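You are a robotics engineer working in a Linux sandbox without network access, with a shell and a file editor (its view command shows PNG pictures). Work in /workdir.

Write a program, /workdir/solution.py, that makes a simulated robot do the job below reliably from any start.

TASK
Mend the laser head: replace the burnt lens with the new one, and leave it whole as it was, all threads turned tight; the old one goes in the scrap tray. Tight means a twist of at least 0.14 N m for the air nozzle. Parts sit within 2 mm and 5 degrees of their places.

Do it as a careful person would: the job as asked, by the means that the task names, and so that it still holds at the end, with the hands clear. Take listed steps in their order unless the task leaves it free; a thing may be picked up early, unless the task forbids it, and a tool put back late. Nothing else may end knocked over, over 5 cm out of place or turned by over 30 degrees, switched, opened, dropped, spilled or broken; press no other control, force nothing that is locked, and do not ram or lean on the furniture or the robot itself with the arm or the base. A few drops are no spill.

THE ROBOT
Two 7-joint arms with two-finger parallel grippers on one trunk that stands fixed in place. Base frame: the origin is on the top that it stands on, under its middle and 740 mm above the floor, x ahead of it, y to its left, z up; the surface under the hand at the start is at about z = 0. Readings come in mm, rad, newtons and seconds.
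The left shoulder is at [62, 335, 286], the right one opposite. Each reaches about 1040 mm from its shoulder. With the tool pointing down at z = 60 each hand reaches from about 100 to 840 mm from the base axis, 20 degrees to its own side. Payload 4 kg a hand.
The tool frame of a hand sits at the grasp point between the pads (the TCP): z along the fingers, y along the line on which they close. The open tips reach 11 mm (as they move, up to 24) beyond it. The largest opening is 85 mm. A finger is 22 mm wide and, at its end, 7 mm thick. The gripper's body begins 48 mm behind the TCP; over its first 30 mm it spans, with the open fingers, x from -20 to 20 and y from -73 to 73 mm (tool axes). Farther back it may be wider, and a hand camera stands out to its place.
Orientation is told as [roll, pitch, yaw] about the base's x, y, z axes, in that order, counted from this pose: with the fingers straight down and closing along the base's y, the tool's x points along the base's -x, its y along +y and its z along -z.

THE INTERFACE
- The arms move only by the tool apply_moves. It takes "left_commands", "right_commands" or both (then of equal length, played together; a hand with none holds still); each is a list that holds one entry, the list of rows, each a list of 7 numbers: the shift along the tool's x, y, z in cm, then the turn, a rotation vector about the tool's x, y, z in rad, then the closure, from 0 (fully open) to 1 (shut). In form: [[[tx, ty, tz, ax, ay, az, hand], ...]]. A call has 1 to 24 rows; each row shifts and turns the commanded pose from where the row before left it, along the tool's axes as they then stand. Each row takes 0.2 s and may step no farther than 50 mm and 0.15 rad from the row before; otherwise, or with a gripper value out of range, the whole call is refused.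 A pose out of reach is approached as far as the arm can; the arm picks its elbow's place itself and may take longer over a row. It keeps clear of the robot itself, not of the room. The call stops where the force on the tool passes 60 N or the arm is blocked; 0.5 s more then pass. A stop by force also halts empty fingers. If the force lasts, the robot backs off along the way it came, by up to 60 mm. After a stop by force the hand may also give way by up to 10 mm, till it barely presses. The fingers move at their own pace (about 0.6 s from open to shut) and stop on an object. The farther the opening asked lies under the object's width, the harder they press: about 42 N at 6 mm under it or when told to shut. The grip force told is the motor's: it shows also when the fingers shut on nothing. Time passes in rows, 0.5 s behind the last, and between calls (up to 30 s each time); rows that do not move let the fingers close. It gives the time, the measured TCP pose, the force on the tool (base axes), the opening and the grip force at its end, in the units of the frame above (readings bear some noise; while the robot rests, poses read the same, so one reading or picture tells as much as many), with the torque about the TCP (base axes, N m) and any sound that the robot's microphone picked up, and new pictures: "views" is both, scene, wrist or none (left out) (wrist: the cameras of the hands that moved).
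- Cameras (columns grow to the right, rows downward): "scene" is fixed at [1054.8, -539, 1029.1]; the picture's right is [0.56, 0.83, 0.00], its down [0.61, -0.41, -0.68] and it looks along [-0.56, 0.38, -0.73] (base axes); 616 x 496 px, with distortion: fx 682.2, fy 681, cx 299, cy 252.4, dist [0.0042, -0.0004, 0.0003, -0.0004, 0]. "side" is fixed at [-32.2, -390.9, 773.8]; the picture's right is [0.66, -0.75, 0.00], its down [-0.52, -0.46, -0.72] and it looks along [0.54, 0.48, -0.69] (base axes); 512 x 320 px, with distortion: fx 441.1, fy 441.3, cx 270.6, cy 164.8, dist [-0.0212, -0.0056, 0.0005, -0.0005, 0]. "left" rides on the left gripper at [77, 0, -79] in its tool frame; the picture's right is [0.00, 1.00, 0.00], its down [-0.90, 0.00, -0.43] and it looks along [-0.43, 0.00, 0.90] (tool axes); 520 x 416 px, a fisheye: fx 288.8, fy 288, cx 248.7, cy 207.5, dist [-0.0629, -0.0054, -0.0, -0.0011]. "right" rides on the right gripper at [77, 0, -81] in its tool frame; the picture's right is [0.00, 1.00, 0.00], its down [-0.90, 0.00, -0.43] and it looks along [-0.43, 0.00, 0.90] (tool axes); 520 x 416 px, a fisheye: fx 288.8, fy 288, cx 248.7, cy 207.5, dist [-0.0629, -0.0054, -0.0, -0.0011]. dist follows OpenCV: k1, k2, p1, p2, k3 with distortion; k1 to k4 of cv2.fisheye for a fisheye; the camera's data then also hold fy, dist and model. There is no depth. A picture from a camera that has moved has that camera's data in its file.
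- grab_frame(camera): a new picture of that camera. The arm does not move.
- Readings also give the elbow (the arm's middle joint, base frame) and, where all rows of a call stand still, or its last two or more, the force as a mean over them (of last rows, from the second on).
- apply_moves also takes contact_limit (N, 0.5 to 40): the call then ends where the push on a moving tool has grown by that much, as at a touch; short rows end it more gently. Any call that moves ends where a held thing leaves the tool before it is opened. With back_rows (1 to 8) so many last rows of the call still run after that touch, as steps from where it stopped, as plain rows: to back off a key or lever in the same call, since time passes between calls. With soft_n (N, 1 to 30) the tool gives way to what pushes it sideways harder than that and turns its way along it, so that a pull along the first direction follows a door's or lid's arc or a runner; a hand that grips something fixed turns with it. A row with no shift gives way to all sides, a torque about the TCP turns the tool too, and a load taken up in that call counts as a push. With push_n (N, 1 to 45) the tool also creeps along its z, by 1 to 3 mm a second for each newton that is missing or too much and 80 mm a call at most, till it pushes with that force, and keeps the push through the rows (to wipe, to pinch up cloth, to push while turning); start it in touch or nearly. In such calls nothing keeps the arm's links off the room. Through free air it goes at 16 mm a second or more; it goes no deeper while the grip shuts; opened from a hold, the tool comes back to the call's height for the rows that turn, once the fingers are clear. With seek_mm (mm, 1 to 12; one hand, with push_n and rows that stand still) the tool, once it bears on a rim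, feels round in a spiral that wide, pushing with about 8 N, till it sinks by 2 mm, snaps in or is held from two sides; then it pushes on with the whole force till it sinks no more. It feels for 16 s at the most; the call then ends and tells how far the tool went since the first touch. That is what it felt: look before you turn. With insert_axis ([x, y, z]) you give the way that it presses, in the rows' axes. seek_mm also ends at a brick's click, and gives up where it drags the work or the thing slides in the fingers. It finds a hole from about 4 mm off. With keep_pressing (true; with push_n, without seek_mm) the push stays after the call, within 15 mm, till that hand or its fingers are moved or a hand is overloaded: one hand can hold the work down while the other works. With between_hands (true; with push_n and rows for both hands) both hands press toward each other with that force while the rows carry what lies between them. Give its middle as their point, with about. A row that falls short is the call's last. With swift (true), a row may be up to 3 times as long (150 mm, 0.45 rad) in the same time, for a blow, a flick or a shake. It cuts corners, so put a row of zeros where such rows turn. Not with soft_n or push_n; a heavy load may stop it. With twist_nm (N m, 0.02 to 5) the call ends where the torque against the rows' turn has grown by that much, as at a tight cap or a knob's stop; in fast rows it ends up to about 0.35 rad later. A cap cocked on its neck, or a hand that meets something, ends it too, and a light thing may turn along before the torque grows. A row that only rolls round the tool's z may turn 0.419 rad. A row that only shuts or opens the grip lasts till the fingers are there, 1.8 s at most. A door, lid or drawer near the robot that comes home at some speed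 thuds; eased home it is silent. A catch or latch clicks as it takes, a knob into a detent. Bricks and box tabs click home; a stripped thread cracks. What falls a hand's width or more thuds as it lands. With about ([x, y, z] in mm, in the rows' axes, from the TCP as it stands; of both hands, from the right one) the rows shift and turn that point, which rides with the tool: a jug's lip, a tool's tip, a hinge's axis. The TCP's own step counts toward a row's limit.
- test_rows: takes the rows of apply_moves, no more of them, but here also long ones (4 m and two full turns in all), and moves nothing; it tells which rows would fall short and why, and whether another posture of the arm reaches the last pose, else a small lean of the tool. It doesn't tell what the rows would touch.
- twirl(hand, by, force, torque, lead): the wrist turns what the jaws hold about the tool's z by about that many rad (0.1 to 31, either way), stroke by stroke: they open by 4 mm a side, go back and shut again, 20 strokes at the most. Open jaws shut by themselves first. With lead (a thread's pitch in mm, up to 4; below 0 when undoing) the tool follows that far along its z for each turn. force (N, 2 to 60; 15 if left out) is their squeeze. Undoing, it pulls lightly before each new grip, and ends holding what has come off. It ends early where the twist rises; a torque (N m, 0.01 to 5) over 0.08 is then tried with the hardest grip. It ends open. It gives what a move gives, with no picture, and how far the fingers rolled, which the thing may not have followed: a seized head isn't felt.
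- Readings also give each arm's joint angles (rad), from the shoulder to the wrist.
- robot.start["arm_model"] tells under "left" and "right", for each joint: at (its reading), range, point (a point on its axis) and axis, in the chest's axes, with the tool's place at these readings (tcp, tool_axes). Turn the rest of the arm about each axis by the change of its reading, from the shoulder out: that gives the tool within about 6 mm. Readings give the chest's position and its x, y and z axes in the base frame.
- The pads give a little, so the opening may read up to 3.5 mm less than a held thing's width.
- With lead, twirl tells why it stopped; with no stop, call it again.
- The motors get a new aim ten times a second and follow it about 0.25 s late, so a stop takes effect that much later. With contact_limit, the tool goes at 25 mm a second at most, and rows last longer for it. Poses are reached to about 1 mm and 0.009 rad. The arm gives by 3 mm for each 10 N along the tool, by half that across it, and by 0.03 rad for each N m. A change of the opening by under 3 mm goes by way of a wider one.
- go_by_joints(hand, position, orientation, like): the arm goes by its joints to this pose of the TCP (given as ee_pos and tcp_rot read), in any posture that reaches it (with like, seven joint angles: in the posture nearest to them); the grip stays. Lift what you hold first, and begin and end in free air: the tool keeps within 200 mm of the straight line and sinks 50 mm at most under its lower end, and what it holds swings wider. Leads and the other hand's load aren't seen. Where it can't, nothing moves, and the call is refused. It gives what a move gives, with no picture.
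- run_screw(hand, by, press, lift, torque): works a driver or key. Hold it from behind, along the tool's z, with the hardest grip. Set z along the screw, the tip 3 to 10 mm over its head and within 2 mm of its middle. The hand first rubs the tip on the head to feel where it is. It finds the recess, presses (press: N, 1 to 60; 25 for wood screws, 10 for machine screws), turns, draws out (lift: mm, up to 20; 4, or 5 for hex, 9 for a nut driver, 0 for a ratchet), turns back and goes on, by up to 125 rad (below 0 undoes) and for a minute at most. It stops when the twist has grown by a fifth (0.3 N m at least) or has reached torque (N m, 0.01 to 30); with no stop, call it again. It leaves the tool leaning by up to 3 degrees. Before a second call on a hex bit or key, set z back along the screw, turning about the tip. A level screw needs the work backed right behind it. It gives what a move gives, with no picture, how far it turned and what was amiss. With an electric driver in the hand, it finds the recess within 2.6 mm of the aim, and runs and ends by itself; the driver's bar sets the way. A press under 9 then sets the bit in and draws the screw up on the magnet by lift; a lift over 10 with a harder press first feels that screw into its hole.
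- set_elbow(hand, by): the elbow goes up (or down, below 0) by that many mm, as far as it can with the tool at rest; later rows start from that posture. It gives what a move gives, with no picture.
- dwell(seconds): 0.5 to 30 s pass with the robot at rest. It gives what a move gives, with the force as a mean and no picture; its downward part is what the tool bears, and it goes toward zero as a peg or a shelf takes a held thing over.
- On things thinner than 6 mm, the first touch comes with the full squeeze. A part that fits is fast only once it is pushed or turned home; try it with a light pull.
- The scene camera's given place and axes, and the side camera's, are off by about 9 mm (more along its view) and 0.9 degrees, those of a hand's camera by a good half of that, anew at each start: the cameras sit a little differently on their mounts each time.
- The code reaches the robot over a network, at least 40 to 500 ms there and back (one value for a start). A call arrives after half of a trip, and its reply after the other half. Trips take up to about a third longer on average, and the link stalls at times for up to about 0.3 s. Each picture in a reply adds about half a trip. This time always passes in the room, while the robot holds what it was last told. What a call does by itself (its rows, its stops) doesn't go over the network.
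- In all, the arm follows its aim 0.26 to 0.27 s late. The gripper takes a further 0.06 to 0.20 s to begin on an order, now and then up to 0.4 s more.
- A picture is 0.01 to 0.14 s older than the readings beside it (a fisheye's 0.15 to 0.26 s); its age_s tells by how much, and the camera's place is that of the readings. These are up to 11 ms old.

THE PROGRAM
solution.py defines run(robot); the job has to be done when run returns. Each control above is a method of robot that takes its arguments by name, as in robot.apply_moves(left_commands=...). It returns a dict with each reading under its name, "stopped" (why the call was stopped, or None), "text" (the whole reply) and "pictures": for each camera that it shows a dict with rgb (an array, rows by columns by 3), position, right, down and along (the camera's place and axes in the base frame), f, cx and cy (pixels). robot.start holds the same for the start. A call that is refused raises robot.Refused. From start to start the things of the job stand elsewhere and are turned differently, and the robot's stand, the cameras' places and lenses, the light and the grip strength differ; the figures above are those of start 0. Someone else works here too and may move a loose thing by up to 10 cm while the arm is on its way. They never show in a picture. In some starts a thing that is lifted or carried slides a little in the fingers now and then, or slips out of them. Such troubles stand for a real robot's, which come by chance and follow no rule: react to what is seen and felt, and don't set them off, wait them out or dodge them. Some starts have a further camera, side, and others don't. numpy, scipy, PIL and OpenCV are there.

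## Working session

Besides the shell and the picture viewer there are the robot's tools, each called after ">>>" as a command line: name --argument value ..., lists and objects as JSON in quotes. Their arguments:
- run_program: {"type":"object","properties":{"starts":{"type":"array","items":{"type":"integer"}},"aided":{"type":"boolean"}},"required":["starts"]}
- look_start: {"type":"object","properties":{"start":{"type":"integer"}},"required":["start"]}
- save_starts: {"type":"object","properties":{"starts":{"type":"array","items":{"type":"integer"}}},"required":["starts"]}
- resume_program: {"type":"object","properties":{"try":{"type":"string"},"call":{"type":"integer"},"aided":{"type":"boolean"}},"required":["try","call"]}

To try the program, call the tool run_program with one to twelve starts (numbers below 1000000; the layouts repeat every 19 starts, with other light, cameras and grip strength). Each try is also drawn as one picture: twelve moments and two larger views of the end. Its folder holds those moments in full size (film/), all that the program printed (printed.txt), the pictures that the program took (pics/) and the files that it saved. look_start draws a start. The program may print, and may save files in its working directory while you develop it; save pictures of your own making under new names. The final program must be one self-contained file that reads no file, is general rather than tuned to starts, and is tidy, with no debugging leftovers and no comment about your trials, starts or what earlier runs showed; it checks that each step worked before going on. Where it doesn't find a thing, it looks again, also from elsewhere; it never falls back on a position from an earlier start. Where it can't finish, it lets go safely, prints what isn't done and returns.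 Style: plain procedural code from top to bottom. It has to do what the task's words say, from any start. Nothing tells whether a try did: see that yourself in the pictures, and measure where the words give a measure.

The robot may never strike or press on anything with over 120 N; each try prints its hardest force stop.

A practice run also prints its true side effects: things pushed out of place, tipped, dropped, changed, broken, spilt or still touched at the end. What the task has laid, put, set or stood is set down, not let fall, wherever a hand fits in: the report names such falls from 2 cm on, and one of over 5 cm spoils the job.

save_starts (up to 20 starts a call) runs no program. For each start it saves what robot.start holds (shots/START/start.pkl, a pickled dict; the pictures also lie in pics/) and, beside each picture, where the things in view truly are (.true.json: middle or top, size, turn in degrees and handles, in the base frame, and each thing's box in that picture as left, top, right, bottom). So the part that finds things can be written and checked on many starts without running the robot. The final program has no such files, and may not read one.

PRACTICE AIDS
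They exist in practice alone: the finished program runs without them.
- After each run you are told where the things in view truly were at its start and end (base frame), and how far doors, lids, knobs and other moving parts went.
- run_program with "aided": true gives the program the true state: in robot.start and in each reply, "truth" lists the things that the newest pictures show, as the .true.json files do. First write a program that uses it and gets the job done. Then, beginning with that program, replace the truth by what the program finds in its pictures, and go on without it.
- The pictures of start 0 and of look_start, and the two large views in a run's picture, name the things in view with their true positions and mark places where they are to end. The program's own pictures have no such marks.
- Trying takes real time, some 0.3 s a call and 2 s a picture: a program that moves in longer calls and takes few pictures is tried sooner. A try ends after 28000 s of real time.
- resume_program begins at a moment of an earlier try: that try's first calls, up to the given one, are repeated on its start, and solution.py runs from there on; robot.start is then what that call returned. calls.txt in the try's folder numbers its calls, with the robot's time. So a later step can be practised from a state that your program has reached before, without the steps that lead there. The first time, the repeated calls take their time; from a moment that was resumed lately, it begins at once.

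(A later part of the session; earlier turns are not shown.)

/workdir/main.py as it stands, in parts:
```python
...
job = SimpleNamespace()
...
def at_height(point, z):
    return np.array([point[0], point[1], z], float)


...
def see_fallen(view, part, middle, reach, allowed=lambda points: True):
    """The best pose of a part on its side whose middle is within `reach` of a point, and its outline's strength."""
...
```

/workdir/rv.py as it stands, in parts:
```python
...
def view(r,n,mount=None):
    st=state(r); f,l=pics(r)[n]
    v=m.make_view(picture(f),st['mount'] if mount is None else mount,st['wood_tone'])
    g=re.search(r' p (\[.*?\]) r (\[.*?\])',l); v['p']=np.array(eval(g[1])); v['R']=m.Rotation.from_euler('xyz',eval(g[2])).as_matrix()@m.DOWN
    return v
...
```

```bash
cd /workdir && sed -n 420,900p main.py
```

```text
    return wrist, wrist - joint + swing


def upright_axes(position, wrist):
    """The upright tool at a position with its last joint near `wrist`."""
    return tool_axes(wrist - wrist_roll(position, tool_axes(0.0))[0])


def leg(start, end, yaw_change, step):
    """Poses on the straight way between two poses, a row apart."""
    (tilt, yaw), tilt_end = tilt_and_yaw(start[1]), tilt_and_yaw(end[1])[0]
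    angle = abs(yaw_change) + np.linalg.norm(tilt_end - tilt)
    count = int(max(np.linalg.norm(end[0] - start[0]) / step, angle / 0.135)) + 1
    return [(start[0] + share * (end[0] - start[0]),
             turn(tilt + share * (tilt_end - tilt)) @ tool_axes(yaw + share * yaw_change))
            for share in np.arange(1, count + 1) / count]


def rows_through(poses):
    rows, (position, axes) = [], tool_pose()
    for next_position, next_axes in poses:
        shift = axes.T @ (next_position - position) / 10
        rotation = Rotation.from_matrix(axes.T @ next_axes).as_rotvec()
        rows.append([float(value) for value in (*shift, *rotation, job.closure)])
        position, axes = next_position, next_axes
    return rows


def holding():
    return job.held is not None and abs(job.now['right_grip_width'] - job.held.width + 1) < 3


def held_top():
    position, axes = tool_pose()
    return position + axes @ job.hold_top


def check_held():
    """Raise Mishap if the held part is gone."""
    if job.held is not None and not holding():
        dbg('SLIPPED', job.held.name, tool_pose()[0], job.now['right_grip_width'])  #D
        note_lying(job.held, at_height(held_top(), job.held.height))
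        job.lost, job.held = job.held, None
        raise Mishap()


def play(rows, **options):
    """Play rows and tell why they were stopped, if they were."""
    reply = note(job.robot.apply_moves(right_commands=[rows], **options))
    check_held()
    return reply['stopped']


def follow(poses, **options):
    """Go through poses; tell whether the tool came to the last one without a stop."""
    for first in range(0, len(poses), 24):
        batch = poses[first:first + 24]
        if play(rows_through(batch), **options) or np.linalg.norm(tool_pose()[0] - batch[-1][0]) > 7:
            return False
    return True


def move(position, axes=None, step=40.0, **options):
    """Go straight to a nearby pose."""
    start = tool_pose()
    axes = start[1] if axes is None else axes
    yaw_change = wrap(tilt_and_yaw(axes)[1] - tilt_and_yaw(start[1])[1])
    return follow(leg(start, (position, axes), yaw_change, step), **options)


def settle(position, axes, within=0.45):
    """Go to a pose and correct until the tool stands right over it."""
    for _ in range(5):
        if not move(position, axes, 10.0) or gap(tool_pose()[0], position) < within:
            break


def straighten():
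    """Bring the arm out of a cramped posture: draw the tool up, or else back, then go by the joints to an easy one."""
    dbg('STRAIGHTEN', job.now['right_joint angles'])  #D
    for way in (UP, -tool_pose()[1][:, 2], UP):
        if tool_pose()[0][2] < 240:
            move(tool_pose()[0] + (260 - tool_pose()[0][2]) * way, step=30.0)
    if tool_pose()[0][2] > 190:
        note(job.robot.go_by_joints(hand='right', **EASY_POSE))
    else:
        note(job.robot.set_elbow(hand='right', by=150))


def route(position, axes):
    """The lowest way up, across and down to a pose that keeps the hand and its load clear."""
    here, axes_here = tool_pose()
    outline = np.concatenate([hand_outline(job.now['right_grip_width']), load_outline()])
    yaw_change = wrist_roll(position, axes)[1]
    across = leg((at_height(here, 0.0), axes_here), (at_height(position, 0.0), axes), yaw_change, 15.0)
    points = np.concatenate([place + outline @ turned.T for place, turned in across])
    levels = np.arange(max(min(here[2], 300), position[2]), max(position[2], 330) + 1, 15)
    level = levels[np.argmax([min(clearance(points + level * UP, overhang=110.0), 12.0) for level in levels])]
    start, end = (at_height(here, level), axes_here), (at_height(position, level), axes)
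    step = 40.0 if job.held is None else 30.0
    return (leg((here, axes_here), start, 0.0, step) + leg(start, end, yaw_change, step)
            + leg(end, (position, axes), 0.0, step))


def travel(position, axes):
    """Take the route to a pose; if the arm falls short, back up the way it came, straighten it and try once more."""
    for _ in range(2):
        way = route(position, axes)
        if follow(way):
            return
        dbg('TRAVEL SHORT', position, tool_pose()[0], job.now['stopped'])  #D
        passed = int(np.argmin([np.linalg.norm(pose[0] - tool_pose()[0]) for pose in way]))
        move(way[max(passed - 3, 0)][0] + 20 * UP)
        straighten()
    raise Stuck('the arm did not get where it should')


def reachable(position, axes, above):
    """Whether the arm can take the route to `above` over a pose and go down to it, with some roll left either way."""
    way = route(position + above * UP, axes)
    way = way[::-1][::len(way) // 20 + 1][::-1] + [(position, axes @ turn(spare * UP)) for spare in (0.0, 0.5, -0.5)]
    return 'every row is in reach' in job.robot.test_rows(right_commands=[rows_through(way)])['text']


def choose_pose(points, anchor, opening, leans=LEANS, awkward=lambda axes: 0.0, without=(), above=40.0):
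    """The tool pose in reach that brings `anchor` (tool frame) to one of the points with most room and least effort."""
    if abs(job.now['right_joint angles'][6]) > 2.75:
        straighten()
    outline = hand_outline(opening)
    options = []
    for (rank, point), lean, yaw in product(enumerate(np.atleast_2d(points)), leans, np.arange(36) * np.pi / 18):
        axes = tool_axes(yaw, lean)
        position = point - axes @ anchor
        position[2] = max(position[2], 3 - (outline[:6] @ axes[2]).min())
        spans = [np.linalg.norm(wrist_offset(at_height(position, z), axes))
                 for z in (position[2], max(position[2] + above, 160))]
        wrist, yaw_change = wrist_roll(position, axes)
        room = clearance(position + outline @ axes.T, without)
        cost = (max(WRIST_REACH[0] - min(spans), 0) + max(max(spans) - WRIST_REACH[1], 0)
                + 60 * max(abs(wrist) - 2.2, 0) + 0.5 * abs(yaw_change) + 40 * abs(lean) + awkward(axes)
                + max(20 - room, 0) + 5 * max(6 - room, 0) + 6 * rank)
        if room > -15:
            options.append((cost, position, axes))
    options.sort(key=lambda option: option[0])
    for _, position, axes in options[:60]:
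        if reachable(position, axes, above):
            dbg('  pose', position, 'yaw', tilt_and_yaw(axes)[1], 'tilt', tilt_and_yaw(axes)[0][:2], 'cost', _, 'rank', [o[0] for o in options].index(_), 'room', clearance(position + outline @ axes.T, without))  #D
            return position, axes
    straighten()
    raise Stuck('a place is out of reach')


def set_opening(width):
    job.closure = float(np.clip(1 - width / 85, 0, 1))
    play([[0.0] * 6 + [job.closure]])


def lower_to(position, step=2.0, limit=4.0):
    """Go gently down to a position; tell whether something stopped the tool twice at the same height."""
    height = np.inf
    for _ in range(8):
        if move(position, step=step, contact_limit=limit):
            return False
        before, height = height, tool_pose()[0][2]
        if before - height < 0.4:
            break
    return True


def rise(distance, step=10.0):
    move(tool_pose()[0] + distance * UP, step=step)


# ---------------------------------------------------------------- looking

def look():
    """A view from the hand camera, taken when the arm has come to rest."""
    note(job.robot.dwell(seconds=0.5))
    check_held()
    return make_view(job.robot.grab_frame(camera='right')['pictures']['right'], job.mount, job.wood_tone)


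def look_at(point, distance):
    """Look straight down on a point, with the TCP `distance` above it, and bring the map up to date."""
    travel(*choose_pose(point, np.array([70.0, 0.0, distance]), job.now['right_grip_width'], above=0.0))
    view = look()
    add_to_map(view)
    return view


def head_likeness(views, middle, reach):
    """A grid of places and how much each looks like something black and red that stands alone on the wood."""
    points = square(middle, reach + 92, 4.0)
    wood = np.max([sample(view, view['wood'], points) for view in views], 0)
    score = ring_share(wood, 72, 90, 4.0) ** 2 * (1.2 - ring_share(wood, 0, 30, 4.0))
    for colour, height, most, least in (('dark', 25, 0.5, 0.0), ('red', 50, 0.2, 0.1)):
        shares = [ring_share(sample(view, view[colour], points + height * UP), 0, 30, 4.0) for view in views]
        score = score * (least + np.sqrt(np.minimum(shares, most)).mean(0))
    return points, score * (gap(points, middle) <= reach)


def calibrate(views, tip, mount, rough=False):
    """Fit the nozzle's tip and the camera's mount to views from several sides; also tell whether these agree."""
    reach, losses = (24.0, ['soft_l1', 'cauchy']) if rough else (4.0, ['soft_l1'])
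    views = [dict(view, pose=camera_pose(view, mount)) for view in views]
    fits = [fit_part([view], NOZZLE, [*tip, 0, 0], [reach, reach, 0, 0, 0]) for view in views]
    seen = [project(view, pose[:3]) for view, (pose, _) in zip(views, fits)]

    def errors(values):
        point = at_height(values, tip[2])
        pixels = [project(dict(view, pose=camera_pose(view, values[2:])), point) for view in views]
        return np.concatenate([np.ravel(np.subtract(pixels, seen)) / 0.2, values[2:5] / 5, values[5:] / 0.009])

    values = [*tip[:2], *mount]
    for loss in losses:
        values = optimize.least_squares(errors, values, loss=loss, x_scale=[1] * 5 + [0.003] * 3).x
    misses = 0.2 * np.linalg.norm(errors(values)[:-6].reshape(-1, 2), axis=1)
    dbg('  misses', misses, 'strengths', np.array([fit[1] for fit in fits]), values[:5], values[5:] * 1000)  #D
    agreed = np.sort(misses)[-2] < 1.2 and np.median([strength for _, strength in fits]) > NOZZLE.edge + 1
    return at_height(values, tip[2]), values[2:], agreed


def see_tray(view):
    """The corners of the tray's rim, if the view shows all of it."""
    points = square(at_height(view['pose'][0], TRAY_RIM), 480, 2.0)
    orange = ndimage.binary_closing(sample(view, view['orange'], points) > 0.5, iterations=2)
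    patches = ndimage.label(ndimage.binary_fill_holes(orange))[0]
    areas = np.bincount(patches.ravel()) * 4.0
    for patch in np.flatnonzero(areas > 7500)[1:]:
        box = cv2.minAreaRect(points[patches == patch][:, :2].astype(np.float32))
        dbg('  tray', np.array(box[0]), np.array(box[1]), box[2], areas[patch])  #D
        if 79 < min(box[1]) < 100 and 103 < max(box[1]) < 126 and areas[patch] > 0.8 * np.prod(box[1]):
            return np.pad(cv2.boxPoints(box).astype(float), ((0, 0), (0, 1)))
    return None


def in_the_open(view, name, points):
    """Which points lie over the table with neither the hand nor a known thing other than `name` in the way."""
    camera, cylinders = view['pose'][0], obstacles((name,))
    right, down = np.moveaxis((project(view, points) - [view['cx'], view['cy']]) / view['f'], -1, 0)
    free = (down < 0.03) | (np.abs(right) > 0.38 + 1.3 * down)
    for z in np.arange(0, min(camera[2], TALL), 12):
        on_ray = points + (camera - points) * (z - points[..., 2:]) / (camera[2] - points[..., 2:])
        free &= map_value(job.to_tall, on_ray) > 0
        for cylinder in cylinders[(cylinders[:, 2] > 8) & (cylinders[:, 3] > z)]:
            free &= gap(on_ray, cylinder) > cylinder[2] - 8
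    return free


def see_standing(view, part, points, match):
    """The best pose of an upright part among points that match its colours, its edge strength and its match."""
    likely = np.argsort(-match.ravel())[:min((match > 0.15).sum(), 30000)]
    points, match = points.reshape(-1, 3)[likely], match.ravel()[likely]
    if not len(likely):
        return None, 0.0, 0.0
    score = match * edge_strength(view, part, np.pad(points, ((0, 0), (0, 2))))
    found = []
    for _ in range(3):
        index = score.argmax()
        found.append((*fit_part([view], part, [*points[index], 0, 0], [2, 2, 0, 0, 0]), match[index]))
        score[gap(points, points[index]) < 5] = 0
    return max(found, key=lambda option: option[1] * np.sqrt(option[2]))


def see_fallen(view, part, middle, reach, allowed=lambda points: True):
    """The best pose of a part on its side whose middle is within `reach` of a point, and its outline's strength."""
    step = part.width / 14
    points = square(middle, reach, step)
    share = ring_share(sample(view, view[part.colour], points), 0, part.width / 4, step)
    share *= allowed(points) & (gap(points, middle) <= reach)
    points = points.reshape(-1, 3)[np.argsort(-share.ravel())[:np.clip((share > 0.5).sum(), 1, 2000)]]
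    rough = []
    for axis in circle(36):
        poses = np.hstack([points + part.height / 2 * axis, np.tile(tilt_of(axis)[:2], (len(points), 1))])
        rough.append(best_cell(poses, outline_strength(view, part, poses)))
    rough.sort(key=lambda option: -option[1])
    fits = [fit_part([view], part, pose, [4, 4, 0, 0.15, 0.15], outline_strength, 300) for pose, _ in rough[:3]]
    pose, strength = max(fits, key=lambda option: option[1])
    return np.array([*pose[:3], *(pose[3:] / np.linalg.norm(pose[3:]) * np.pi / 2)]), strength


def see_upright(view, part, middle, reach):
    """The best pose of a part that stands on the table within `reach` of a point, its edge strength and its match."""
    points, match = colour_match(view, part, at_height(middle, part.height), reach)
    match *= in_the_open(view, part.name, points) & (gap(points, job.head) > (60 if part is NOZZLE else 30))
    return see_standing(view, part, points, match)


def see_part(view, part, middle, reach):
    """The rough pose of a part that stands or lies on the table within `reach` of a point, or None."""
    pose, strength, match = see_upright(view, part, middle, reach)
    dbg('  see', part.name, pose, 'edge', strength, 'match', match)  #D
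    if match < 0.8 or part is NOZZLE and strength < part.edge + 2:
        fallen, outline = see_fallen(view, part, at_height(middle, part.width / 2), reach,
                                     lambda points: in_the_open(view, part.name, points) & (gap(points, job.head) > 36))
        dbg('  fallen', fallen, outline)  #D
        if outline > part.outline:
            return fallen
        if outline < 2 and match < 0.3:
            return None
    return pose if strength > part.edge + (1 if part is NOZZLE else 0) else None


def look_around(name, guess):
    """Views of where a thing should be, then of the nearest places in reach that no view has shown yet."""
    points = map_points()
    reach = gap(points, RIGHT_SHOULDER)
    unseen = reach < 780
    point, distance = at_height(guess, 0.0), 170.0
    for _ in range(20):
        with suppress(Stuck):
            view = look_at(point, distance)
            yield view, point, distance
            shown = in_the_open(view, name, points) & (sample(view, view['rgb'], points).max(-1) > 0)
            unseen &= ~ndimage.binary_erosion(shown & (gap(points, point) < distance), iterations=4)
        wanted = ndimage.binary_erosion(unseen & (job.to_tall > 0), iterations=3)
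        if not wanted.any():
            break
        place = best_cell(points, wanted / (gap(points, guess) + 1))[0]
        unseen &= gap(points, place) > 60
        roomy = (job.to_tall > 100) & (reach > 250) & (reach < 700)
        point, distance = best_cell(points, roomy / (gap(points, place) + 1))[0], 280.0


def find_part(part):
    """Look for a part on the table, from elsewhere too; give its rough pose and a view from straight above it."""
    for view, point, distance in look_around(part.name, job.lying.get(part.name, job.head)):
        pose = see_part(view, part, view['pose'][0], min(1.2 * view['pose'][0][2], 360))
        for _ in range(3):
            if pose is None:
                break
            note_lying(part, pose[:3], axis_of(pose))
            if gap(job.lying[part.name], point) < 25 and distance < 200:
                tray = see_tray(view)
                job.tray = job.tray if tray is None else tray
                return pose, view
            point, distance = at_height(job.lying[part.name], 0.0), 170.0
            view = look_at(point, distance)
            pose = see_part(view, part, point, 130.0)
        job.lying.pop(part.name, None)
    raise Stuck(f'the {part.name} was not found')


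def find_tray():
    """Look at the tray from straight above, after searching for it if it is not where it was."""
    for view, point, _ in look_around('tray', job.head if job.tray is None else job.tray.mean(0)):
        tray = see_tray(view)
        if tray is not None and gap(tray.mean(0), point) > 40:
            job.tray = tray
            tray = see_tray(look_at(tray.mean(0), 170.0))
        if tray is not None:
            job.tray = tray
            return
    raise Stuck('the scrap tray was not found')


def is_at(view, part, top, within):
    """Whether a view shows the part upright with its top at this place."""
    pose, strength = fit_part([view], part, [*top, 0, 0], [6, 6, 0, 0, 0])
    share = sample(view, view[part.colour], pose[None, :3] + 12.5 * circle(24)[None]).mean()
    dbg('  is_at', part.name, tool_pose()[1].T @ (pose[:3] - top), 'edge', strength, 'colour', share)  #D
    return strength > part.edge + 1 and (share > 0.3 or part is NOZZLE) and gap(pose, top) < within


# ---------------------------------------------------------------- handling parts

def lean_lacking(lean):
    """By how much a lean is beyond those that the hand can take over the table."""
    return np.abs(lean - np.clip(lean, LEANS[0], LEANS[-1]))


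def grasp_pose(part, top, axis=UP, leans=LEANS, without=()):
    """A pose with the fingers closing across the part; one that is to be stood up is met from near its top."""
    def awkward(axes):
        lean = lean_in_hand(axes, axis)
        effort = 70 * abs(lean) if axis[2] == 1 else 250 * lean_lacking(lean)
        failures = sum(gap(top, place) < 20 and np.trace(axes.T @ tried) > 2.8 for place, tried in job.failed_grasps)
        return 300 * abs(axes[:, 1] @ axis) + (0 if part is BURNT_LENS else effort) + 80 * failures

    return choose_pose(top - part.pinch * axis, np.array([0.0, 0.0, part.pad]), part.opening, leans, awkward,
                       (part.name, *without))


def grip(part, top, axis=UP):
    """Shut the fingers on a part and note how it lies in them; tell whether it is held."""
    set_opening(part.width - 9)
    position, axes = tool_pose()
    lean = lean_in_hand(axes, axis)
    job.held, job.hold_axis = part, np.array([np.sin(lean), 0.0, -np.cos(lean)])
    job.hold_top = axes.T @ (top - position) * [1, 0, 1]
    dbg('  grip', part.name, job.now['right_grip_width'], job.now['right_gripper_force'], 'hold', job.hold_top, lean, job.now['right_wrist_force'])  #D
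    if not holding():
        job.held = None
        set_opening(part.opening)
    return job.held is not None


def let_go(room=None):
    """Take any push off the held part and open the fingers."""
    if upward_force() > 3:
        rise(min((upward_force() - 1.5) / 3, 4.0))
    part, job.held = job.held, None
    set_opening(part.opening if room is None else part.width + room)


def sits_as_gripped():
    """Look at the part in the fingers and note how it lies there; tell whether it has kept its place."""
    view = look()
    part, (position, axes) = job.held, tool_pose()
    start = np.array([*held_top(), *tilt_of(axes @ job.hold_axis)[:2]])
    pose, strength = fit_part([view], part, start, [8, 8, 0, 0.4, 0.4])
    shift = axes.T @ (pose - start)[:3]
    lean = lean_in_hand(axes, axis_of(pose)) - lean_in_hand(axes, axis_of(start))
    dbg('  hold', part.name, job.hold_top, 'shift', shift, 'lean', lean, 'edge', strength)  #D
    if (strength > part.edge + 1 and abs(shift[0]) < 2.2 and abs(shift[1]) < 3
            and abs(lean) < (0.08 if part is NOZZLE else 0.13)):
        job.hold_top = job.hold_top + shift * [0.0 if part is NOZZLE else 0.5, 1, 0]
        return True
    if part is NOZZLE:
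        pose, strength = fit_part([view], part, start - [0, 0, 16, 0, 0], [8, 8, 20, 0.3, 0.3])
        job.hold_top, job.hold_axis = axes.T @ (pose[:3] - position), axes.T @ axis_of(pose)
    dbg('SLID', part.name, shift, lean, strength, job.hold_top, job.hold_axis)  #D
    return False


def rim_contrast(view, pose):
    """How much lighter a ring's rim looks from above than what lies just inside it; little if it is upside down."""
    rings = pose[:3] + np.array([12.5, 9.3])[:, None, None] * circle(24)
    rim, inside = np.median(sample(view, view['rgb'].mean(-1), rings), 1)
    return np.log((rim + 8) / (inside + 8))


def look_closely(part, top, far_view, slack, without=()):
    """The pose of a part whose top is seen near `top` from far, within `slack` of that height, or None."""
    position, axes = grasp_pose(part, top, without=without)
    set_opening(part.opening)
    travel(position + (part.pinch + part.pad + slack + (20 if part is NOZZLE else 2)) * UP, axes)
    views = [far_view, look()]
    tilt = 0.45 if part is NOZZLE else 0.0
    pose, strength = fit_part(views, part, [*top, 0, 0], [4, 4, slack, tilt, tilt])
    match = colour_match(views[1], part, pose[:3], 8.0)[1].max()
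    dbg('  two views', pose, strength, 'match', match, 'rim', rim_contrast(far_view, pose[:3]))  #D
    if strength < part.edge:
        return None
    if part is not NOZZLE and strength > 5.5 and max(pose[2] - part.height, -4) + 8 * rim_contrast(far_view, pose) < -1:
        dbg('OVERTURNED', part.name)  #D
        return np.array([*pose[:2], 0.0, np.pi, 0.0])
    if match < 0.1:
        return None
    if np.linalg.norm(pose[3:]) > 0.14:
        return pose
    if pose[2] < part.height + 1.5:
        pose[2] = part.height
    elif -4 < pose[2] - part.seat < 1.5:
        pose[2] = part.seat
    return fit_part(views[1:], part, [*pose[:3], 0, 0], [3, 3, 0, 0, 0])[0]


def pick_up(part, pose, without=()):
    """Grip a part that lies loose and lift it; tell whether it is held."""
    top, axis = pose[:3], axis_of(pose)
    position, axes = tool_pose()
    if axis[2] == 1 and gap(position, top) < 25:
        position = top - part.pinch * UP - part.pad * axes[:, 2]
    else:
        position, axes = grasp_pose(part, top, axis, without=without)
        set_opening(part.opening)
        travel(position + (part.height + 20) * UP, axes)
    settle(at_height(position, tool_pose()[0][2]), axes, 1.0)
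    if lower_to(position, 5.0, 6.0):
        rise(2.0)
    else:
        settle(position, axes, 0.7)
    if tool_pose()[0][2] < position[2] + 12 and grip(part, top, axis):
        job.lying.pop(part.name, None)
        return True
    dbg('GRASP FAILED', part.name, tool_pose()[0] - position, job.now['right_grip_width'])  #D
    job.failed_grasps.append((top, axes))
    rise(50.0)
    return False
```

```bash
cd /workdir && sed -n 900,1400p main.py
```

```text
def pick_from_table(part):
    """Find a loose part and lift it; tell whether it stood upright on the bare table and is held square."""
    for _ in range(6):
        pose, view = find_part(part)
        if axis_of(pose)[2] == 1:
            pose = look_closely(part, pose[:3] + 2 * UP, view, 8.0)
        if pose is not None and pick_up(part, pose):
            rise(25.0)
            return axis_of(pose)[2] == 1 and pose[2] == part.height and job.now['right_grip_width'] < part.width + 1
    raise Stuck(f'the {part.name} could not be picked up')


def carry_to(places, above, leans, opening, **wishes):
    """Bring the held part to at least `above` over one of the places; give the tool's axes there."""
    points = places + max(job.held.height, job.held.width) / 2 * UP
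    position, axes = choose_pose(points, load_outline().mean(0), opening, leans, above=above, **wishes)
    travel(position + above * UP, axes)
    return axes


def load_height():
    """The height of the held part's lowest point."""
    position, axes = tool_pose()
    return position[2] + (load_outline() @ axes[2]).min()


def set_down(floor):
    """Lower the held part until it rests; tell whether that is at the height of the floor under it."""
    lower_to(tool_pose()[0] - (load_height() - floor + 12) * UP, 3.0)
    dbg('  set down', load_height() - floor, upward_force())  #D
    return load_height() < floor + 12


def put_on_table():
    """Set the held part on a free spot: upright if the hand can lean that far, else pointing another way."""
    leans = lean_in_hand(np.eye(3), job.hold_axis) - np.array([0, 1, -1, 2, -2]) * np.pi / 2
    choice = np.argmax(lean_lacking(leans) < job.held.rights_itself)
    lean = np.clip(leans[choice], LEANS[0], LEANS[-1])
    part, across, taken = job.held, tool_pose()[1][:, 1], []

    def awkward(axes):
        return 50 * np.linalg.norm(axes[:, 0] * [1, 1, 0] - across) if choice else 0.0

    for _ in range(4):
        above = np.clip(load_height(), 18, NOZZLE.height + 6)
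        axes = carry_to(free_spots(taken), above, [lean], part.opening, awkward=awkward)
        taken.append(held_top())
        if set_down(0.0):
            note_lying(part, held_top(), axes @ job.hold_axis)
            let_go()
            rise(part.pinch + 35)
            return
        rise(30.0)
    raise Stuck(f'no free spot was found for the {part.name}')


def empty_hand():
    """Let go of a part that is still on the head, or stand one that is carried on the table."""
    if job.held in job.stack:
        let_go()
        rise(job.stack[-1].pinch + 35)
    elif job.held is not None:
        put_on_table()


def comes_off():
    """Pull lightly at the gripped part; tell whether it rose."""
    position = tool_pose()[0]
    move(position + 9 * UP, step=1.0, contact_limit=6)
    dbg('  pull', tool_pose()[0] - position, job.now['right_wrist_force'], job.now['stopped'])  #D
    if tool_pose()[0][2] > position[2] + 4:
        return True
    move(position)
    return False


def lift_off_stack():
    """Draw the gripped top part straight up until it is clear of the rest."""
    part = job.stack.pop()
    rise(8.0, 2.0)
    for _ in range(2):
        rise(max(stack_top() + 15 - (held_top()[2] - part.height), 0), 5.0)
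        if part is not NOZZLE or sits_as_gripped():
            break


def grip_top_ring():
    part = job.stack[-1]
    top = at_height(job.head, part.seat)
    position, axes = grasp_pose(part, top, leans=(0.0,), without=('head',))
    set_opening(part.opening)
    travel(position + 35 * UP, axes)
    if is_at(look(), part, top, 3.0):
        settle(position + 14 * UP, axes, 1.0)
        if not lower_to(position, 4.0, 6.0):
            settle(position, axes)
            if grip(part, top):
                return
    raise Mishap()


def sinks_home(position):
    """Lower the held part until the tool is at a position, feeling round if need be; tell whether it is seated.

    A nozzle that has slid in the fingers is seated higher up, which shows in that its thread holds it."""
    for attempt in range(3):
        if attempt < 2:
            lower_to(position - 3 * UP)
        else:
            play([[0.0] * 6 + [job.closure]] * 2, push_n=8, seek_mm=3, insert_axis=(-tool_pose()[1][2]).tolist())
            dbg('SEEK', job.held.name, tool_pose()[0] - position, job.now['right_wrist_force'])  #D
        dbg('  down', tool_pose()[0] - position, job.now['right_wrist_force'])  #D
        if tool_pose()[0][2] < position[2] + 1.3 or job.held is NOZZLE and not comes_off():
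            return True
    return False


def put_on_head():
    """Lower the held part into its seat and let go; tell whether it went in."""
    part = job.held
    top = at_height(job.head, part.seat)
    depth = stack_top() - (part.seat - part.height)
    if part is NOZZLE:
        rise(30.0)
        if not sits_as_gripped():
            return False
    lean = lean_in_hand(np.eye(3), job.hold_axis)
    axes = carry_to(top - part.height * UP, depth + 16, [lean], part.opening, without=('head',))
    for _ in range(3):
        if not sits_as_gripped():
            break
        position = top - axes @ job.hold_top
        settle(position + (depth + 3) * UP, axes)
        dbg('  above', held_top() - top)  #D
        if sinks_home(position):
            let_go()
            job.stack.append(part)
            return True
        move(at_height(tool_pose()[0], position[2] + depth + 12), step=4.0)
    return False


# ---------------------------------------------------------------- the thread

def roll(angle, step, **options):
    """Turn the tool about its own axis, clockwise from above; give the angle turned and whether it was stopped."""
    yaw = tilt_and_yaw(tool_pose()[1])[1]
    count = int(abs(angle) / step) + 1
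    turned, stopped = 0.0, None
    for first in range(0, count, 24):
        rows = min(count - first, 24)
        stopped = play([[0.0] * 5 + [angle / count, job.closure]] * rows, **options)
        before, yaw = yaw, tilt_and_yaw(tool_pose()[1])[1]
        turned += wrap(before - yaw - np.sign(angle) * 2.5) + np.sign(angle) * 2.5
        if stopped:
            break
    dbg('  roll', angle, turned, stopped, job.now['right_torque'][2], tool_pose()[0], job.now['right_wrist_force'], 'j7', job.now['right_joint angles'][6], job.now['right_elbow'])  #D
    return turned, bool(stopped)


def nozzle_top():
    return at_height(job.head, NOZZLE_TOP + THREAD_LENGTH * np.clip(job.undone / THREAD_ANGLE, 0, 1))


def straddle_nozzle(top, wrist):
    """Set the open fingers around the nozzle on the head, with the last joint near `wrist`."""
    position = top - NOZZLE.pinch * UP
    job.held = None
    set_opening(NOZZLE.opening)
    if np.linalg.norm(tool_pose()[0] - position) > 12:
        axes = upright_axes(position, wrist)
        travel(top + 35 * UP, axes)
        settle(top + 25 * UP, axes, 1.0)
        if lower_to(position, 8.0, 8.0):
            raise Stuck('the fingers did not get around the air nozzle')
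    else:
        roll(np.clip(job.now['right_joint angles'][6] - wrist, -STROKE, STROKE), 0.4)
    settle(position, tool_axes(tilt_and_yaw(tool_pose()[1])[1]), 0.7)


def grip_nozzle(wrist):
    straddle_nozzle(nozzle_top(), wrist)
    if not grip(NOZZLE, nozzle_top()):
        raise Mishap()


def turn_nozzle(angle, step, **options):
    """Turn the gripped nozzle and keep count of it; tell whether the turn was stopped."""
    turned, stopped = roll(angle, step, **options)
    job.undone -= turned
    return stopped


def unscrew_nozzle():
    """Undo the nozzle until a light pull lifts it; it stays in the fingers."""
    for _ in range(16):
        grip_nozzle(-STROKE / 2)
        left = THREAD_ANGLE + 0.4 - job.undone
        if job.undone < 1:
            turn_nozzle(-0.6, 0.1)
            stopped = turn_nozzle(0.6 - STROKE, 0.4)
        elif left > STROKE + 0.5:
            stopped = turn_nozzle(-STROKE, 0.4, twist_nm=0.15)
        else:
            stopped = turn_nozzle(-np.clip(left, 0.8, STROKE), 0.15, twist_nm=0.12)
        if (stopped or job.undone > THREAD_ANGLE) and comes_off():
            job.hold_top, job.undone = np.array([0.0, 0.0, -NOZZLE.pinch]), THREAD_ANGLE
            return
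        if stopped:
            turn_nozzle(0.8, 0.15, twist_nm=0.12)
    raise Stuck('the air nozzle did not come off')


def turns_tight():
    """Go on turning in small steps; tell whether the twist came up to a tight thread's."""
    for _ in range(16):
        if job.now['right_torque'][2] > TIGHT_TWIST:
            return True
        turn_nozzle(0.04, 0.05)
    return False


# ---------------------------------------------------------------- the steps

def park_left_arm(head):
    """Swing the left arm outward, upper arm upright, until it leaves room over the head."""
    here = np.array(job.now['left_ee_pos']) - LEFT_SHOULDER
    needed = np.arcsin(np.clip((head[1] + 260 - LEFT_SHOULDER[1]) / 310, -0.3, 0.7))
    bearing = float(max(needed, np.arctan2(here[1], here[0])))
    position = at_height(LEFT_SHOULDER + 310 * np.array([np.cos(bearing), np.sin(bearing), 0]), 450)
    try:
        note(job.robot.go_by_joints(hand='left', position=position.tolist(), orientation=[0.0, 0.0, bearing + 0.7],
                                    like=[-bearing, 0.0, 0.0, 1.4, 0.0, 1.74, 2.45]))
    except job.robot.Refused as refusal:
        dbg('PARK REFUSED', refusal)  #D
        shift = DOWN.T @ (position - job.now['left_ee_pos']) / 10
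        note(job.robot.apply_moves(left_commands=[[[*map(float, shift / 16), 0.0, 0.0, 0.0, 0.0]] * 16]))
    dbg('left', job.now['left_ee_pos'], job.now['left_elbow'], job.now['stopped'])  #D


def view_from(position, wrist, shift=0.0):
    """A view with the tool upright at a position, or shifted so that the camera comes nearer to being over it."""
    axes = upright_axes(position, wrist)
    travel(position - shift * axes[:, 0], axes)
    return look()


def measure_head(guess, high):
    """Use the nozzle's tip to learn where the head is and how the hand camera sits; tell whether that worked."""
    for side in (1.6, 1.2):
        low = [view_from(at_height(guess, z), side * way, shift) for z, way, shift in
               ((240, -1, 40), (178, -1, 0), (178, 0, 50), (178, 0, 0), (178, 1, 0), (178, 1, 60), (250, 1, 0))]
        tip, mount, _ = calibrate(low, guess, np.zeros(6), rough=True)
        tip, mount, agreed = calibrate(low, tip, mount)
        if agreed:
            for wrist in (1.6, -1.6):
                straddle_nozzle(tip + 5 * UP, wrist)
                low.append(look())
            job.head, job.mount, _ = calibrate(low, tip, mount)
            survey([dict(view, pose=camera_pose(view, job.mount)) for view in high + low])
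            return True
    return False


def find_head():
    """Go over the places that look most like the head until the nozzle shows at one of them."""
    views = [make_view(picture) for picture in job.robot.start['pictures'].values()]
    refuted = []
    for lookout in ([300, -50, 340], [480, -100, 340], [280, 120, 340], [400, -250, 340]):
        for view in views:
            add_to_map(view)
        points, score = head_likeness(views, MAP_MIDDLE, 420)
        for place in refuted:
            score[gap(points, place) < 60] *= 0.3
        for column in ROBOT_COLUMNS:
            score[gap(points, column) < column[2] + 70] = 0
        job.centre = place = best_cell(points, score)[0]
        park_left_arm(place)
        high = [view_from(place + 300 * UP, wrist) for wrist in (1.6, -1.6)]
        job.wood_tone = high[0]['wood tone']
        guess = at_height(best_cell(*head_likeness(high, place, 44))[0], NOZZLE_TOP)
        strength = np.mean([fit_part([view], NOZZLE, [*guess, 0, 0], [24, 24, 0, 0, 0])[1] for view in high])
        for view in high:
            add_to_map(view)
        dbg('head', place, guess, strength)  #D
        if strength > 8.8 - 0.3 * len(refuted) and measure_head(guess, high):
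            return
        refuted.append(place)
        views += [high[0], view_from(np.array(lookout, float), 0.0)]
    raise Stuck('the laser head was not found')


def survey(views):
    """Map the table anew from calibrated views, and note where the tray and the new lens are."""
    job.bare[:] = False
    for view in views:
        job.tray = see_tray(view) if job.tray is None else job.tray
        add_to_map(view)
    for view in views:
        pose, strength, match = see_upright(view, NEW_LENS, job.head, 350.0)
        dbg('  survey', pose, strength, match)  #D
        if strength > NEW_LENS.edge and match > 0.5:
            note_lying(NEW_LENS, pose[:3])
            break
    dbg_map()  #D


def see_on_head(part):
    """The pose of a part that lies topmost on the head, in its seat or not, or None."""
    seat = at_height(job.head, part.seat)
    view = look_at(seat, 110.0)
    slack = 22.0 if part is NOZZLE else 8.0
    pose, strength, match = see_standing(view, part, *colour_match(view, part, seat + (slack - 4) * UP, 18.0))
    dbg('ON HEAD', part.name, pose, strength, match)  #D
    if strength < part.edge - 0.5 or match < 0.4:
        return None
    if part is NOZZLE and is_at(view, AIR_RING, at_height(job.head, AIR_RING.seat), 6.0):
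        return None
    job.lying.pop(part.name, None)
    return look_closely(part, pose[:3], view, slack, ('head',))


def take_stock():
    """After a mishap, see what is still on the head, take off what may sit there wrong, and find what has fallen."""
    empty_hand()
    set_opening(RING['opening'])
    rise(30.0)
    lost, job.lost = job.lost, None
    if lost is not None and lost not in job.stack:
        job.stack.append(lost)
    while job.stack:
        part = job.stack[-1]
        pose = see_on_head(part)
        if pose is None:
            job.missing.append(job.stack.pop())
        elif (axis_of(pose)[2] == 1 and gap(pose, job.head) < 3 and -5 < pose[2] - part.seat < 1.5
              and (part is NOZZLE or part is not lost)):
            break
        elif not pick_up(part, pose, ('head',)):
            raise Mishap()
        elif comes_off():
            lift_off_stack()
            put_on_table()
        else:
            empty_hand()
            break
    while job.missing:
        find_part(job.missing[-1])
        job.missing.pop()
    job.in_doubt = False


def take_off_top():
    """Take the top part off the head; the burnt lens stays in the hand, the others are stood on the table."""
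    if job.stack[-1] is NOZZLE:
        unscrew_nozzle()
    else:
        grip_top_ring()
    lift_off_stack()
    if job.held is not BURNT_LENS:
        put_on_table()


def scrap_burnt_lens():
    """Lay the burnt lens in the middle of the tray and see that it lies there."""
    if job.held is None:
        pick_from_table(BURNT_LENS)
    find_tray()
    carry_to(at_height(job.tray.mean(0), TRAY_FLOOR), 25.0, LEANS, BURNT_LENS.width + 10)
    if not set_down(TRAY_FLOOR):
        rise(30.0)
        return
    note_lying(BURNT_LENS, held_top())
    let_go(10.0)
    rise(50.0)
    find_part(BURNT_LENS)
    inside = cv2.pointPolygonTest(job.tray[:, :2].astype(np.float32), job.lying[BURNT_LENS.name][:2], True)
    dbg('  inside', inside)  #D
    job.scrapped = inside > 12


def fit_next_part():
    """Take the next part from the table and seat it. A grip that is in doubt is taken anew from the table."""
    part = MENDED[len(job.stack)]
    if not pick_from_table(part):
        put_on_table()
        job.in_doubt = bool(job.stack)
    elif put_on_head():
        if part is not NOZZLE:
            rise(32.0)
            if not is_at(look(), part, at_height(job.head, part.seat), 2.5):
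                raise Mishap()
    else:
        put_on_table()
        job.misses += 1
        if job.misses % 2 == 0 and job.stack:
            raise Mishap()


def tighten_nozzle():
    """Run the nozzle down its thread until the twist shows that it is tight. One that sits wrong is taken off."""
    for _ in range(12):
        grip_nozzle(STROKE / 2)
        left = job.undone - 1.5
        angle, step = (min(left, STROKE), 0.4) if left > 0.5 else (STROKE - 1, 0.1)
        if turn_nozzle(angle, step, twist_nm=0.1) and turns_tight():
            break
    dbg('undone', job.undone)  #D
    seated = job.now['right_torque'][2] > TIGHT_TWIST and job.undone < 2.5
    job.undone = 0.0 if seated else job.undone
    let_go()
    rise(75.0)
    job.tight = seated and is_at(look(), NOZZLE, nozzle_top(), 2.0)
    if not job.tight:
        take_off_top()
        raise Mishap()


def steps_left():
    """What remains to be done, going by what is on the head and in the tray."""
    worn = job.stack[::-1] if BURNT_LENS in job.stack else []
    steps = [('find the laser head', find_head)] if job.head is None else []
    if job.in_doubt:
        steps.append(('see where the parts are', take_stock))
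    steps += [(f'take the {part.name} off', take_off_top) for part in worn]
    if not job.scrapped:
        steps.append(('put the burnt lens in the scrap tray', scrap_burnt_lens))
    steps += [(f'fit the {part.name}', fit_next_part) for part in MENDED[len(job.stack) - len(worn):]]
    if not job.tight:
        steps.append(('turn the air nozzle tight', tighten_nozzle))
    return steps


def clear_hand():
    """Put down what is still held and lift the hand away."""
    try:
        empty_hand()
    except (Mishap, Stuck, job.robot.Refused):
        if holding():
            job.held = None
            lower_to(at_height(tool_pose()[0], 20.0), 5.0)
        set_opening(NOZZLE.opening)
    rise(max(240 - tool_pose()[0][2], 0), 30.0)


def run(robot):
    vars(job).update(robot=robot, now=dict(robot.start), closure=0.0, mount=np.zeros(6), wood_tone=None,
                     bare=np.zeros(map_points().shape[:2], bool), centre=MAP_MIDDLE, head=None, tray=None, lying={},
                     held=None, stack=list(WORN), undone=0.0, scrapped=False, tight=False,
                     in_doubt=False, lost=None, missing=[], failed_grasps=[], misses=0, failures=0)
    dbg_resume()  #D
    for _ in range(MOST_STEPS):
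        if not steps_left():
            break
        name, step = steps_left()[0]
        try:
            dbg_step(name)  #D
            step()
        except Mishap:
            dbg('MISHAP', name)  #D
            job.in_doubt = True
        except (Stuck, robot.Refused) as trouble:
            print(f'A try to {name} failed: {trouble}.')
            job.failures += 1
            job.in_doubt = job.head is not None
            if job.failures == MOST_FAILURES:
                break
    clear_hand()
    undone = '; '.join(name for name, _ in steps_left())
    print(f'Not done: {undone}.' if undone else 'The laser head is mended.')
```

```bash
cd /workdir && cat t31.py; cat ed.py; cat dev.py; cat rv.py; ls runs 2>/dev/null | tail; ls | head -150
```

```text
from rv import *
import sys
# cocked-on-head test: every picture taken by see_on_head, for every ring
for d in sorted(glob.glob('runs/04[148]_*')+glob.glob('runs/037_*')):
    if not os.path.exists(d+'/log.txt'): continue
    for l in open(d+'/log.txt'):
        g=re.match(r'\s*(\d+) ON HEAD (.*?) (None|\[.*\]) (\S+) (\S+)',l)
        if not g or g[2]=='air nozzle': continue
        v=view(d,int(g[1])); part=PARTS[g[2]]
        pose,s=m.see_fallen(v,part,m.at_height(m.job.head,part.seat-1),12.0)
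        print(d[5:],g[1],g[2],'upright',g[4],g[5],'side %.2f'%s,pose-[*m.job.head[:2],0,0,0] if s>2 else '')
def sub(a,b,f='main.py'):
    s=open(f).read(); assert s.count(a)==1,(s.count(a),a[:70]); open(f,'w').write(s.replace(a,b))
def fn(name,b,f='main.py'):
    s=open(f).read(); i=s.index('\ndef '+name+'(')+1
    j=s.find('\n\n\n',i); j=len(s) if j<0 else j
    open(f,'w').write(s[:i]+b.strip('\n')+s[j:] if b.strip() else s[:i]+s[j+3:])


# ======== development hooks
import pickle, time, traceback
np.set_printoptions(precision=2, suppress=True, linewidth=200)
RESUME = __RESUME__
_log = []
def dbg(*a):
    s = ' '.join(('%.3f' % x if isinstance(x, (float, np.floating)) else str(x)) for x in a)
    with open('log.txt', 'a') as f: f.write('%4d %s\n' % (job.robot.n, s))
    if s[:1].isupper() or s.startswith('end'): print('%4d %s' % (job.robot.n, s[:110]))
def dbg_map():
    im = np.stack([job.bare * 255, (job.to_tall > 0) * 255, job.bare * 255], -1).astype(np.uint8)
    cv2.imwrite('map.png', im[::-1, ::-1])
PARTS = {p.name: p for p in WORN + MENDED}
def dbg_resume():
    if RESUME:
        st = pickle.load(open(RESUME[0], 'rb'))
        job.robot.n = st.pop('n')
        vars(job).update(st); job.centre = job.head
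        job.held, job.lost = PARTS.get(job.held), PARTS.get(job.lost)
        job.stack, job.missing = [PARTS[n] for n in job.stack], [PARTS[n] for n in job.missing]
def dbg_step(name):
    st = {k: v for k, v in vars(job).items() if k not in ('robot', 'now')}
    for k in ('held', 'lost'): st[k] = st[k] and st[k].name
    for k in ('stack', 'missing'): st[k] = [p.name for p in st[k]]
    st['n'] = job.robot.n
    pickle.dump(st, open('state_%03d.pkl' % job.robot.n, 'wb'))
    dbg('==', name, 't', job.now['t'], 'real', round(time.time() - job.robot.t0))
class Proxy:
    def __init__(self, robot):
        self.r = robot; self.n = 0; self.start = robot.start; self.Refused = robot.Refused; self.t0 = time.time()
        self.f = open('trace.txt', 'w'); self.last = {}
    def __getattr__(self, name):
        def call(**kw):
            r = getattr(self.r, name)(**kw); self.n += 1
            rows = kw.get('right_commands')
            o = {k: v for k, v in kw.items() if 'commands' not in k}
            if name == 'test_rows': self.f.write('%d test %s\n' % (self.n, r['text'][:150].replace('\n', ' ')))
            elif name == 'grab_frame':
                T = {t['name']: (t.get('centre'), t.get('tilt')) for t in r.get('truth', [])}
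                self.f.write('%d pic %s\n' % (self.n, {k: v for k, v in T.items() if self.last.get(k) != v})); self.last.update(T)
            else:
                self.f.write('%d %s %s %s t %s p %s r %s F %s Tz %s w %s j7 %s el %s %s J %s\n' % (self.n, name[:5], len(rows[0]) if rows else '', o or '', r.get('t'), r.get('right_ee_pos'), r.get('right_tcp_rot'), r.get('right_wrist_force'), r.get('right_torque', [0] * 3)[2], r.get('right_grip_width'), r.get('right_joint angles', [0] * 7)[6], r.get('right_elbow', [0] * 3)[2], r.get('stopped') or '', np.round(r.get('right_joint angles', [0]), 1).tolist()))
                snd = [l for l in r['text'].split('\n') if 'sound' in l.lower() or 'heard' in l.lower()]
                if snd: dbg('SOUND', snd)
                if r.get('stopped') and name == 'apply_moves' and 'contact_limit' not in kw and 'twist_nm' not in kw: dbg('STOP', r['stopped'])
            self.f.flush()
            return r
        return call
_run = run
def run(robot):
    p = Proxy(robot)
    try: _run(p)
    except Exception: print(traceback.format_exc())
    dbg('end t', job.now['t'], 'real', round(time.time() - p.t0))
import main as m, numpy as np, glob, json, pickle, cv2, re, os
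from vis import save
np.set_printoptions(precision=2,suppress=True,linewidth=200)
m.dbg=lambda *a:print('    ',*[round(float(x),3) if isinstance(x,(float,np.floating)) else x for x in a])
m.dbg_map=lambda:None
PARTS={p.name:p for p in m.WORN+m.MENDED}
def rd(r): return r if '/' in str(r) else sorted(glob.glob(f'runs/{r}*'))[0]
def pics(r):
    r=rd(r); L=open(r+'/trace.txt').read().split('\n'); out={}
    fs=[f for f in sorted(glob.glob(r+'/pics/*_right.png'),key=lambda f:int(os.path.basename(f).split('_')[0])) if '/000_' not in f]
    ns=[]; last=None
    for l in L:
        if ' pic ' in l: ns.append((int(l.split()[0]),last))
        elif ' p [' in l: last=l
    fs=fs[len(fs)-len(ns):] if len(fs)>len(ns) else fs
    return {n:(f,l) for (n,l),f in zip(ns,fs)}
def picture(f):
    j=json.load(open(f[:-4]+'.json')); j=j.get('camera',j) if isinstance(j.get('camera'),dict) else j
    p={k:(np.array(v) if isinstance(v,list) else v) for k,v in j.items()}
    p['rgb']=cv2.imread(f)[...,::-1].copy(); return p
def state(r,n=10**6):
    fs=[f for f in sorted(glob.glob(rd(r)+'/state_*.pkl')) if int(f[-7:-4])<=n]
    st=pickle.load(open(fs[-1],'rb')); vars(m.job).update(st); m.job.stack=[PARTS[n] for n in st.get('stack',[])]; m.job.held=PARTS.get(st['held']); m.job.lying={k:(v if len(v)==4 else [*v[:2],15,v[2]]) for k,v in st['lying'].items()}; return st
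def view(r,n,mount=None):
    st=state(r); f,l=pics(r)[n]
    v=m.make_view(picture(f),st['mount'] if mount is None else mount,st['wood_tone'])
    g=re.search(r' p (\[.*?\]) r (\[.*?\])',l); v['p']=np.array(eval(g[1])); v['R']=m.Rotation.from_euler('xyz',eval(g[2])).as_matrix()@m.DOWN
    return v
def overlay(v,part,pose,half=50,sc=4):
    c=m.project(v,pose[:3]-[0,0,5]); x0,y0=int(c[0])-half,int(c[1])-half
    A=np.array([[sc,0,-sc*x0],[0,sc,-sc*y0]],float); im=cv2.warpAffine(v['rgb'],A,(2*half*sc,2*half*sc),flags=cv2.INTER_CUBIC)
    ax=m.turn([*pose[3:],0])
    for r,d,s in part.edges:
        for q in m.project(v,pose[:3]-d*ax[:,2]+r*m.circle(24)@ax.T): cv2.circle(im,(int(round((q[0]-x0)*sc)),int(round((q[1]-y0)*sc))),1,(255,0,255),-1)
    return im
048_start79
048_start80
048_start81
048_start82
048_start83
048_start84
048_start85
048_start86
048_start87
048_start88
__pycache__
a.png
build.py
cal.py
crop.py
dev.py
e1.py
e2.py
e3.py
e4.py
e5.py
e6.py
ed.py
final_v1.py
gather.py
lib.py
main.py
main_v1.py
main_v2.py
main_v3.py
main_v4.py
main_v5.py
main_v6.py
main_v7.py
mkset.py
mkset2.py
mont.py
mounts.pkl
pics
r12.pkl
r14.pkl
runs
rv.py
s_fallen.pkl
set.pkl
set2.pkl
shots
solution.py
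start0
summ.py
t1.py
t10.py
t11.py
t12.py
t13.py
t14.py
t15.py
t16.py
t17.py
t18.py
t19.py
t2.py
t20.py
t21.py
t22.py
t23.py
t24.py
t25.py
t26.py
t27.py
t28.py
t29.py
t3.py
t30.py
t31.py
t4.py
t5.py
t6.py
t7.py
t8.py
t9.py
vis.py
x1.py
```

```bash
cd /workdir && cat > t32.py <<'EOF'
from rv import *
import sys
# cocked-on-head test with the burnt lens as the wanted part, on pictures of an empty head
for d in sorted(glob.glob('runs/0[34][0-9]_*')):
    if not os.path.exists(d+'/log.txt'): continue
    for l in open(d+'/log.txt'):
        g=re.match(r'\s*(\d+) ON HEAD (.*?) (None|\[.*\]) (\S+) (\S+)',l)
        if not g or 'lens' not in g[2]: continue
        try: v=view(d,int(g[1]))
        except Exception as e: print(d,'skip',e); continue
        out=[]
        for part in (m.BURNT_LENS,m.NEW_LENS):
            pose,s=m.see_fallen(v,part,m.at_height(m.job.head,part.seat-1),12.0); out.append('%.2f'%s)
        print(d[5:],g[1],g[2],'upright',g[4],g[5],'side burnt/new',out)
EOF
python t32.py; python t31.py
```

```text
031_start11 262 new lens upright 7.477 0.952 side burnt/new ['1.54', '1.79']
031_start11 317 new lens upright 7.586 0.917 side burnt/new ['1.38', '1.72']
031_start11 425 new lens upright 7.369 0.917 side burnt/new ['1.63', '1.63']
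031_start17 231 new lens upright 7.261 0.976 side burnt/new ['1.53', '1.66']
031_start22 135 burnt lens upright 4.204 0.881 side burnt/new ['1.84', '0.76']
031_start22 242 new lens upright 6.909 0.959 side burnt/new ['1.40', '1.86']
031_start22 272 new lens upright 6.989 0.957 side burnt/new ['1.41', '1.81']
031_start22 306 new lens upright 7.030 0.948 side burnt/new ['1.40', '1.79']
031_start22 336 new lens upright 7.013 0.958 side burnt/new ['1.59', '1.71']
034_start22 249 new lens upright 7.083 0.952 side burnt/new ['1.41', '1.71']
034_start22 280 new lens upright 6.776 0.949 side burnt/new ['1.31', '1.63']
036_start7 507 new lens upright 7.339 0.928 side burnt/new ['1.45', '1.72']
036_start7 536 new lens upright 7.372 0.946 side burnt/new ['1.38', '1.64']
037_start40 190 new lens upright 0.000 0.000 side burnt/new ['0.99', '0.83']
037_start41 238 new lens upright 7.129 0.902 side burnt/new ['1.28', '1.57']
044_start75 143 burnt lens upright 4.574 0.853 side burnt/new ['1.90', '1.05']
047_start75 368 new lens upright 0.000 0.000 side burnt/new ['0.98', '0.82']
048_start82 208 new lens upright 7.112 0.918 side burnt/new ['1.24', '1.54']
048_start82 269 new lens upright 3.550 0.166 side burnt/new ['1.19', '2.71']
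048_start87 239 new lens upright 7.567 0.949 side burnt/new ['1.44', '1.53']
037_start39 110 air ring upright 4.577 0.152 side 0.00 
037_start39 114 spacer upright 5.764 0.971 side 2.05 [ 3.79 -1.21 98.    1.23  0.98]
037_start39 252 air ring upright 5.328 0.166 side 1.13 
037_start39 256 spacer upright 5.776 0.982 side 1.93 
037_start39 303 spacer upright 5.724 0.966 side 1.92 
037_start39 345 spacer upright 5.753 0.968 side 1.87 
037_start39 372 air ring upright 5.760 0.185 side 1.11 
037_start39 376 spacer upright 5.880 0.983 side 1.87 
037_start39 488 spacer upright 5.692 0.996 side 1.84 
037_start39 527 spacer upright 5.832 0.980 side 1.96 
037_start39 556 spacer upright 5.770 0.989 side 1.97 
037_start40 190 new lens upright 0.000 0.000 side 0.83 
037_start41 114 air ring upright 5.644 0.944 side 1.81 
037_start41 137 spacer upright 5.999 0.913 side 1.96 
037_start41 234 spacer upright 0.000 0.000 side 0.00 
037_start41 238 new lens upright 7.129 0.902 side 1.57 
037_start49 285 spacer upright 6.461 1.000 side 2.19 [ 3.13 -0.55 98.   -0.61  1.45]
041_start53 116 air ring upright 4.977 0.156 side 0.00 
041_start53 120 spacer upright 5.934 0.993 side 2.54 [-0.75 -1.84 98.    1.19 -1.02]
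041_start53 291 spacer upright 5.776 0.965 side 2.29 [-0.07 -3.09 98.    1.22 -0.99]
041_start53 320 spacer upright 5.925 0.984 side 2.24 [-1.93 -1.02 98.    1.19 -1.02]
041_start53 350 spacer upright 5.769 0.983 side 2.26 [ 0.08 -2.68 98.    1.19 -1.02]
041_start61 114 air ring upright 0.000 0.000 side 0.00 
041_start61 118 spacer upright 6.229 0.935 side 2.23 [ 0.08 -3.14 98.    1.2  -1.02]
041_start61 266 air ring upright 4.962 0.190 side 1.36 
041_start61 270 spacer upright 6.125 0.985 side 1.97 
041_start64 100 air ring upright 5.357 0.946 side 1.81 
044_start72 116 air ring upright 0.000 0.000 side 0.00 
044_start72 120 spacer upright 5.870 0.970 side 2.25 [-3.37  0.96 98.    0.74 -1.38]
044_start72 273 spacer upright 5.896 0.997 side 2.10 [-3.36 -0.98 98.    0.74 -1.38]
044_start72 303 spacer upright 5.597 0.939 side 1.93 
044_start75 139 spacer upright 0.000 0.000 side 0.00 
044_start75 143 burnt lens upright 4.574 0.853 side 1.90 
048_start80 246 air ring upright 4.586 0.190 side 1.08 
048_start80 250 spacer upright 5.724 0.976 side 1.97 
048_start80 301 spacer upright 5.990 0.996 side 2.01 [-3.14  0.3  98.   -0.83 -1.34]
048_start80 387 spacer upright 5.792 0.932 side 1.94 
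048_start80 432 spacer upright 5.743 0.974 side 2.02 [ 1.27  3.07 98.   -1.34 -0.83]
048_start82 204 spacer upright 0.000 0.000 side 0.00 
048_start82 208 new lens upright 7.112 0.918 side 1.54 
048_start82 269 new lens upright 3.550 0.166 side 2.71 [-2.44  1.96 86.   -0.72 -1.4 ]
048_start86 287 air ring upright 5.726 0.936 side 2.07 [ -0.57  -1.94 110.     1.17   1.05]
048_start87 235 spacer upright 0.000 0.000 side 0.00 
048_start87 239 new lens upright 7.567 0.949 side 1.53 
```

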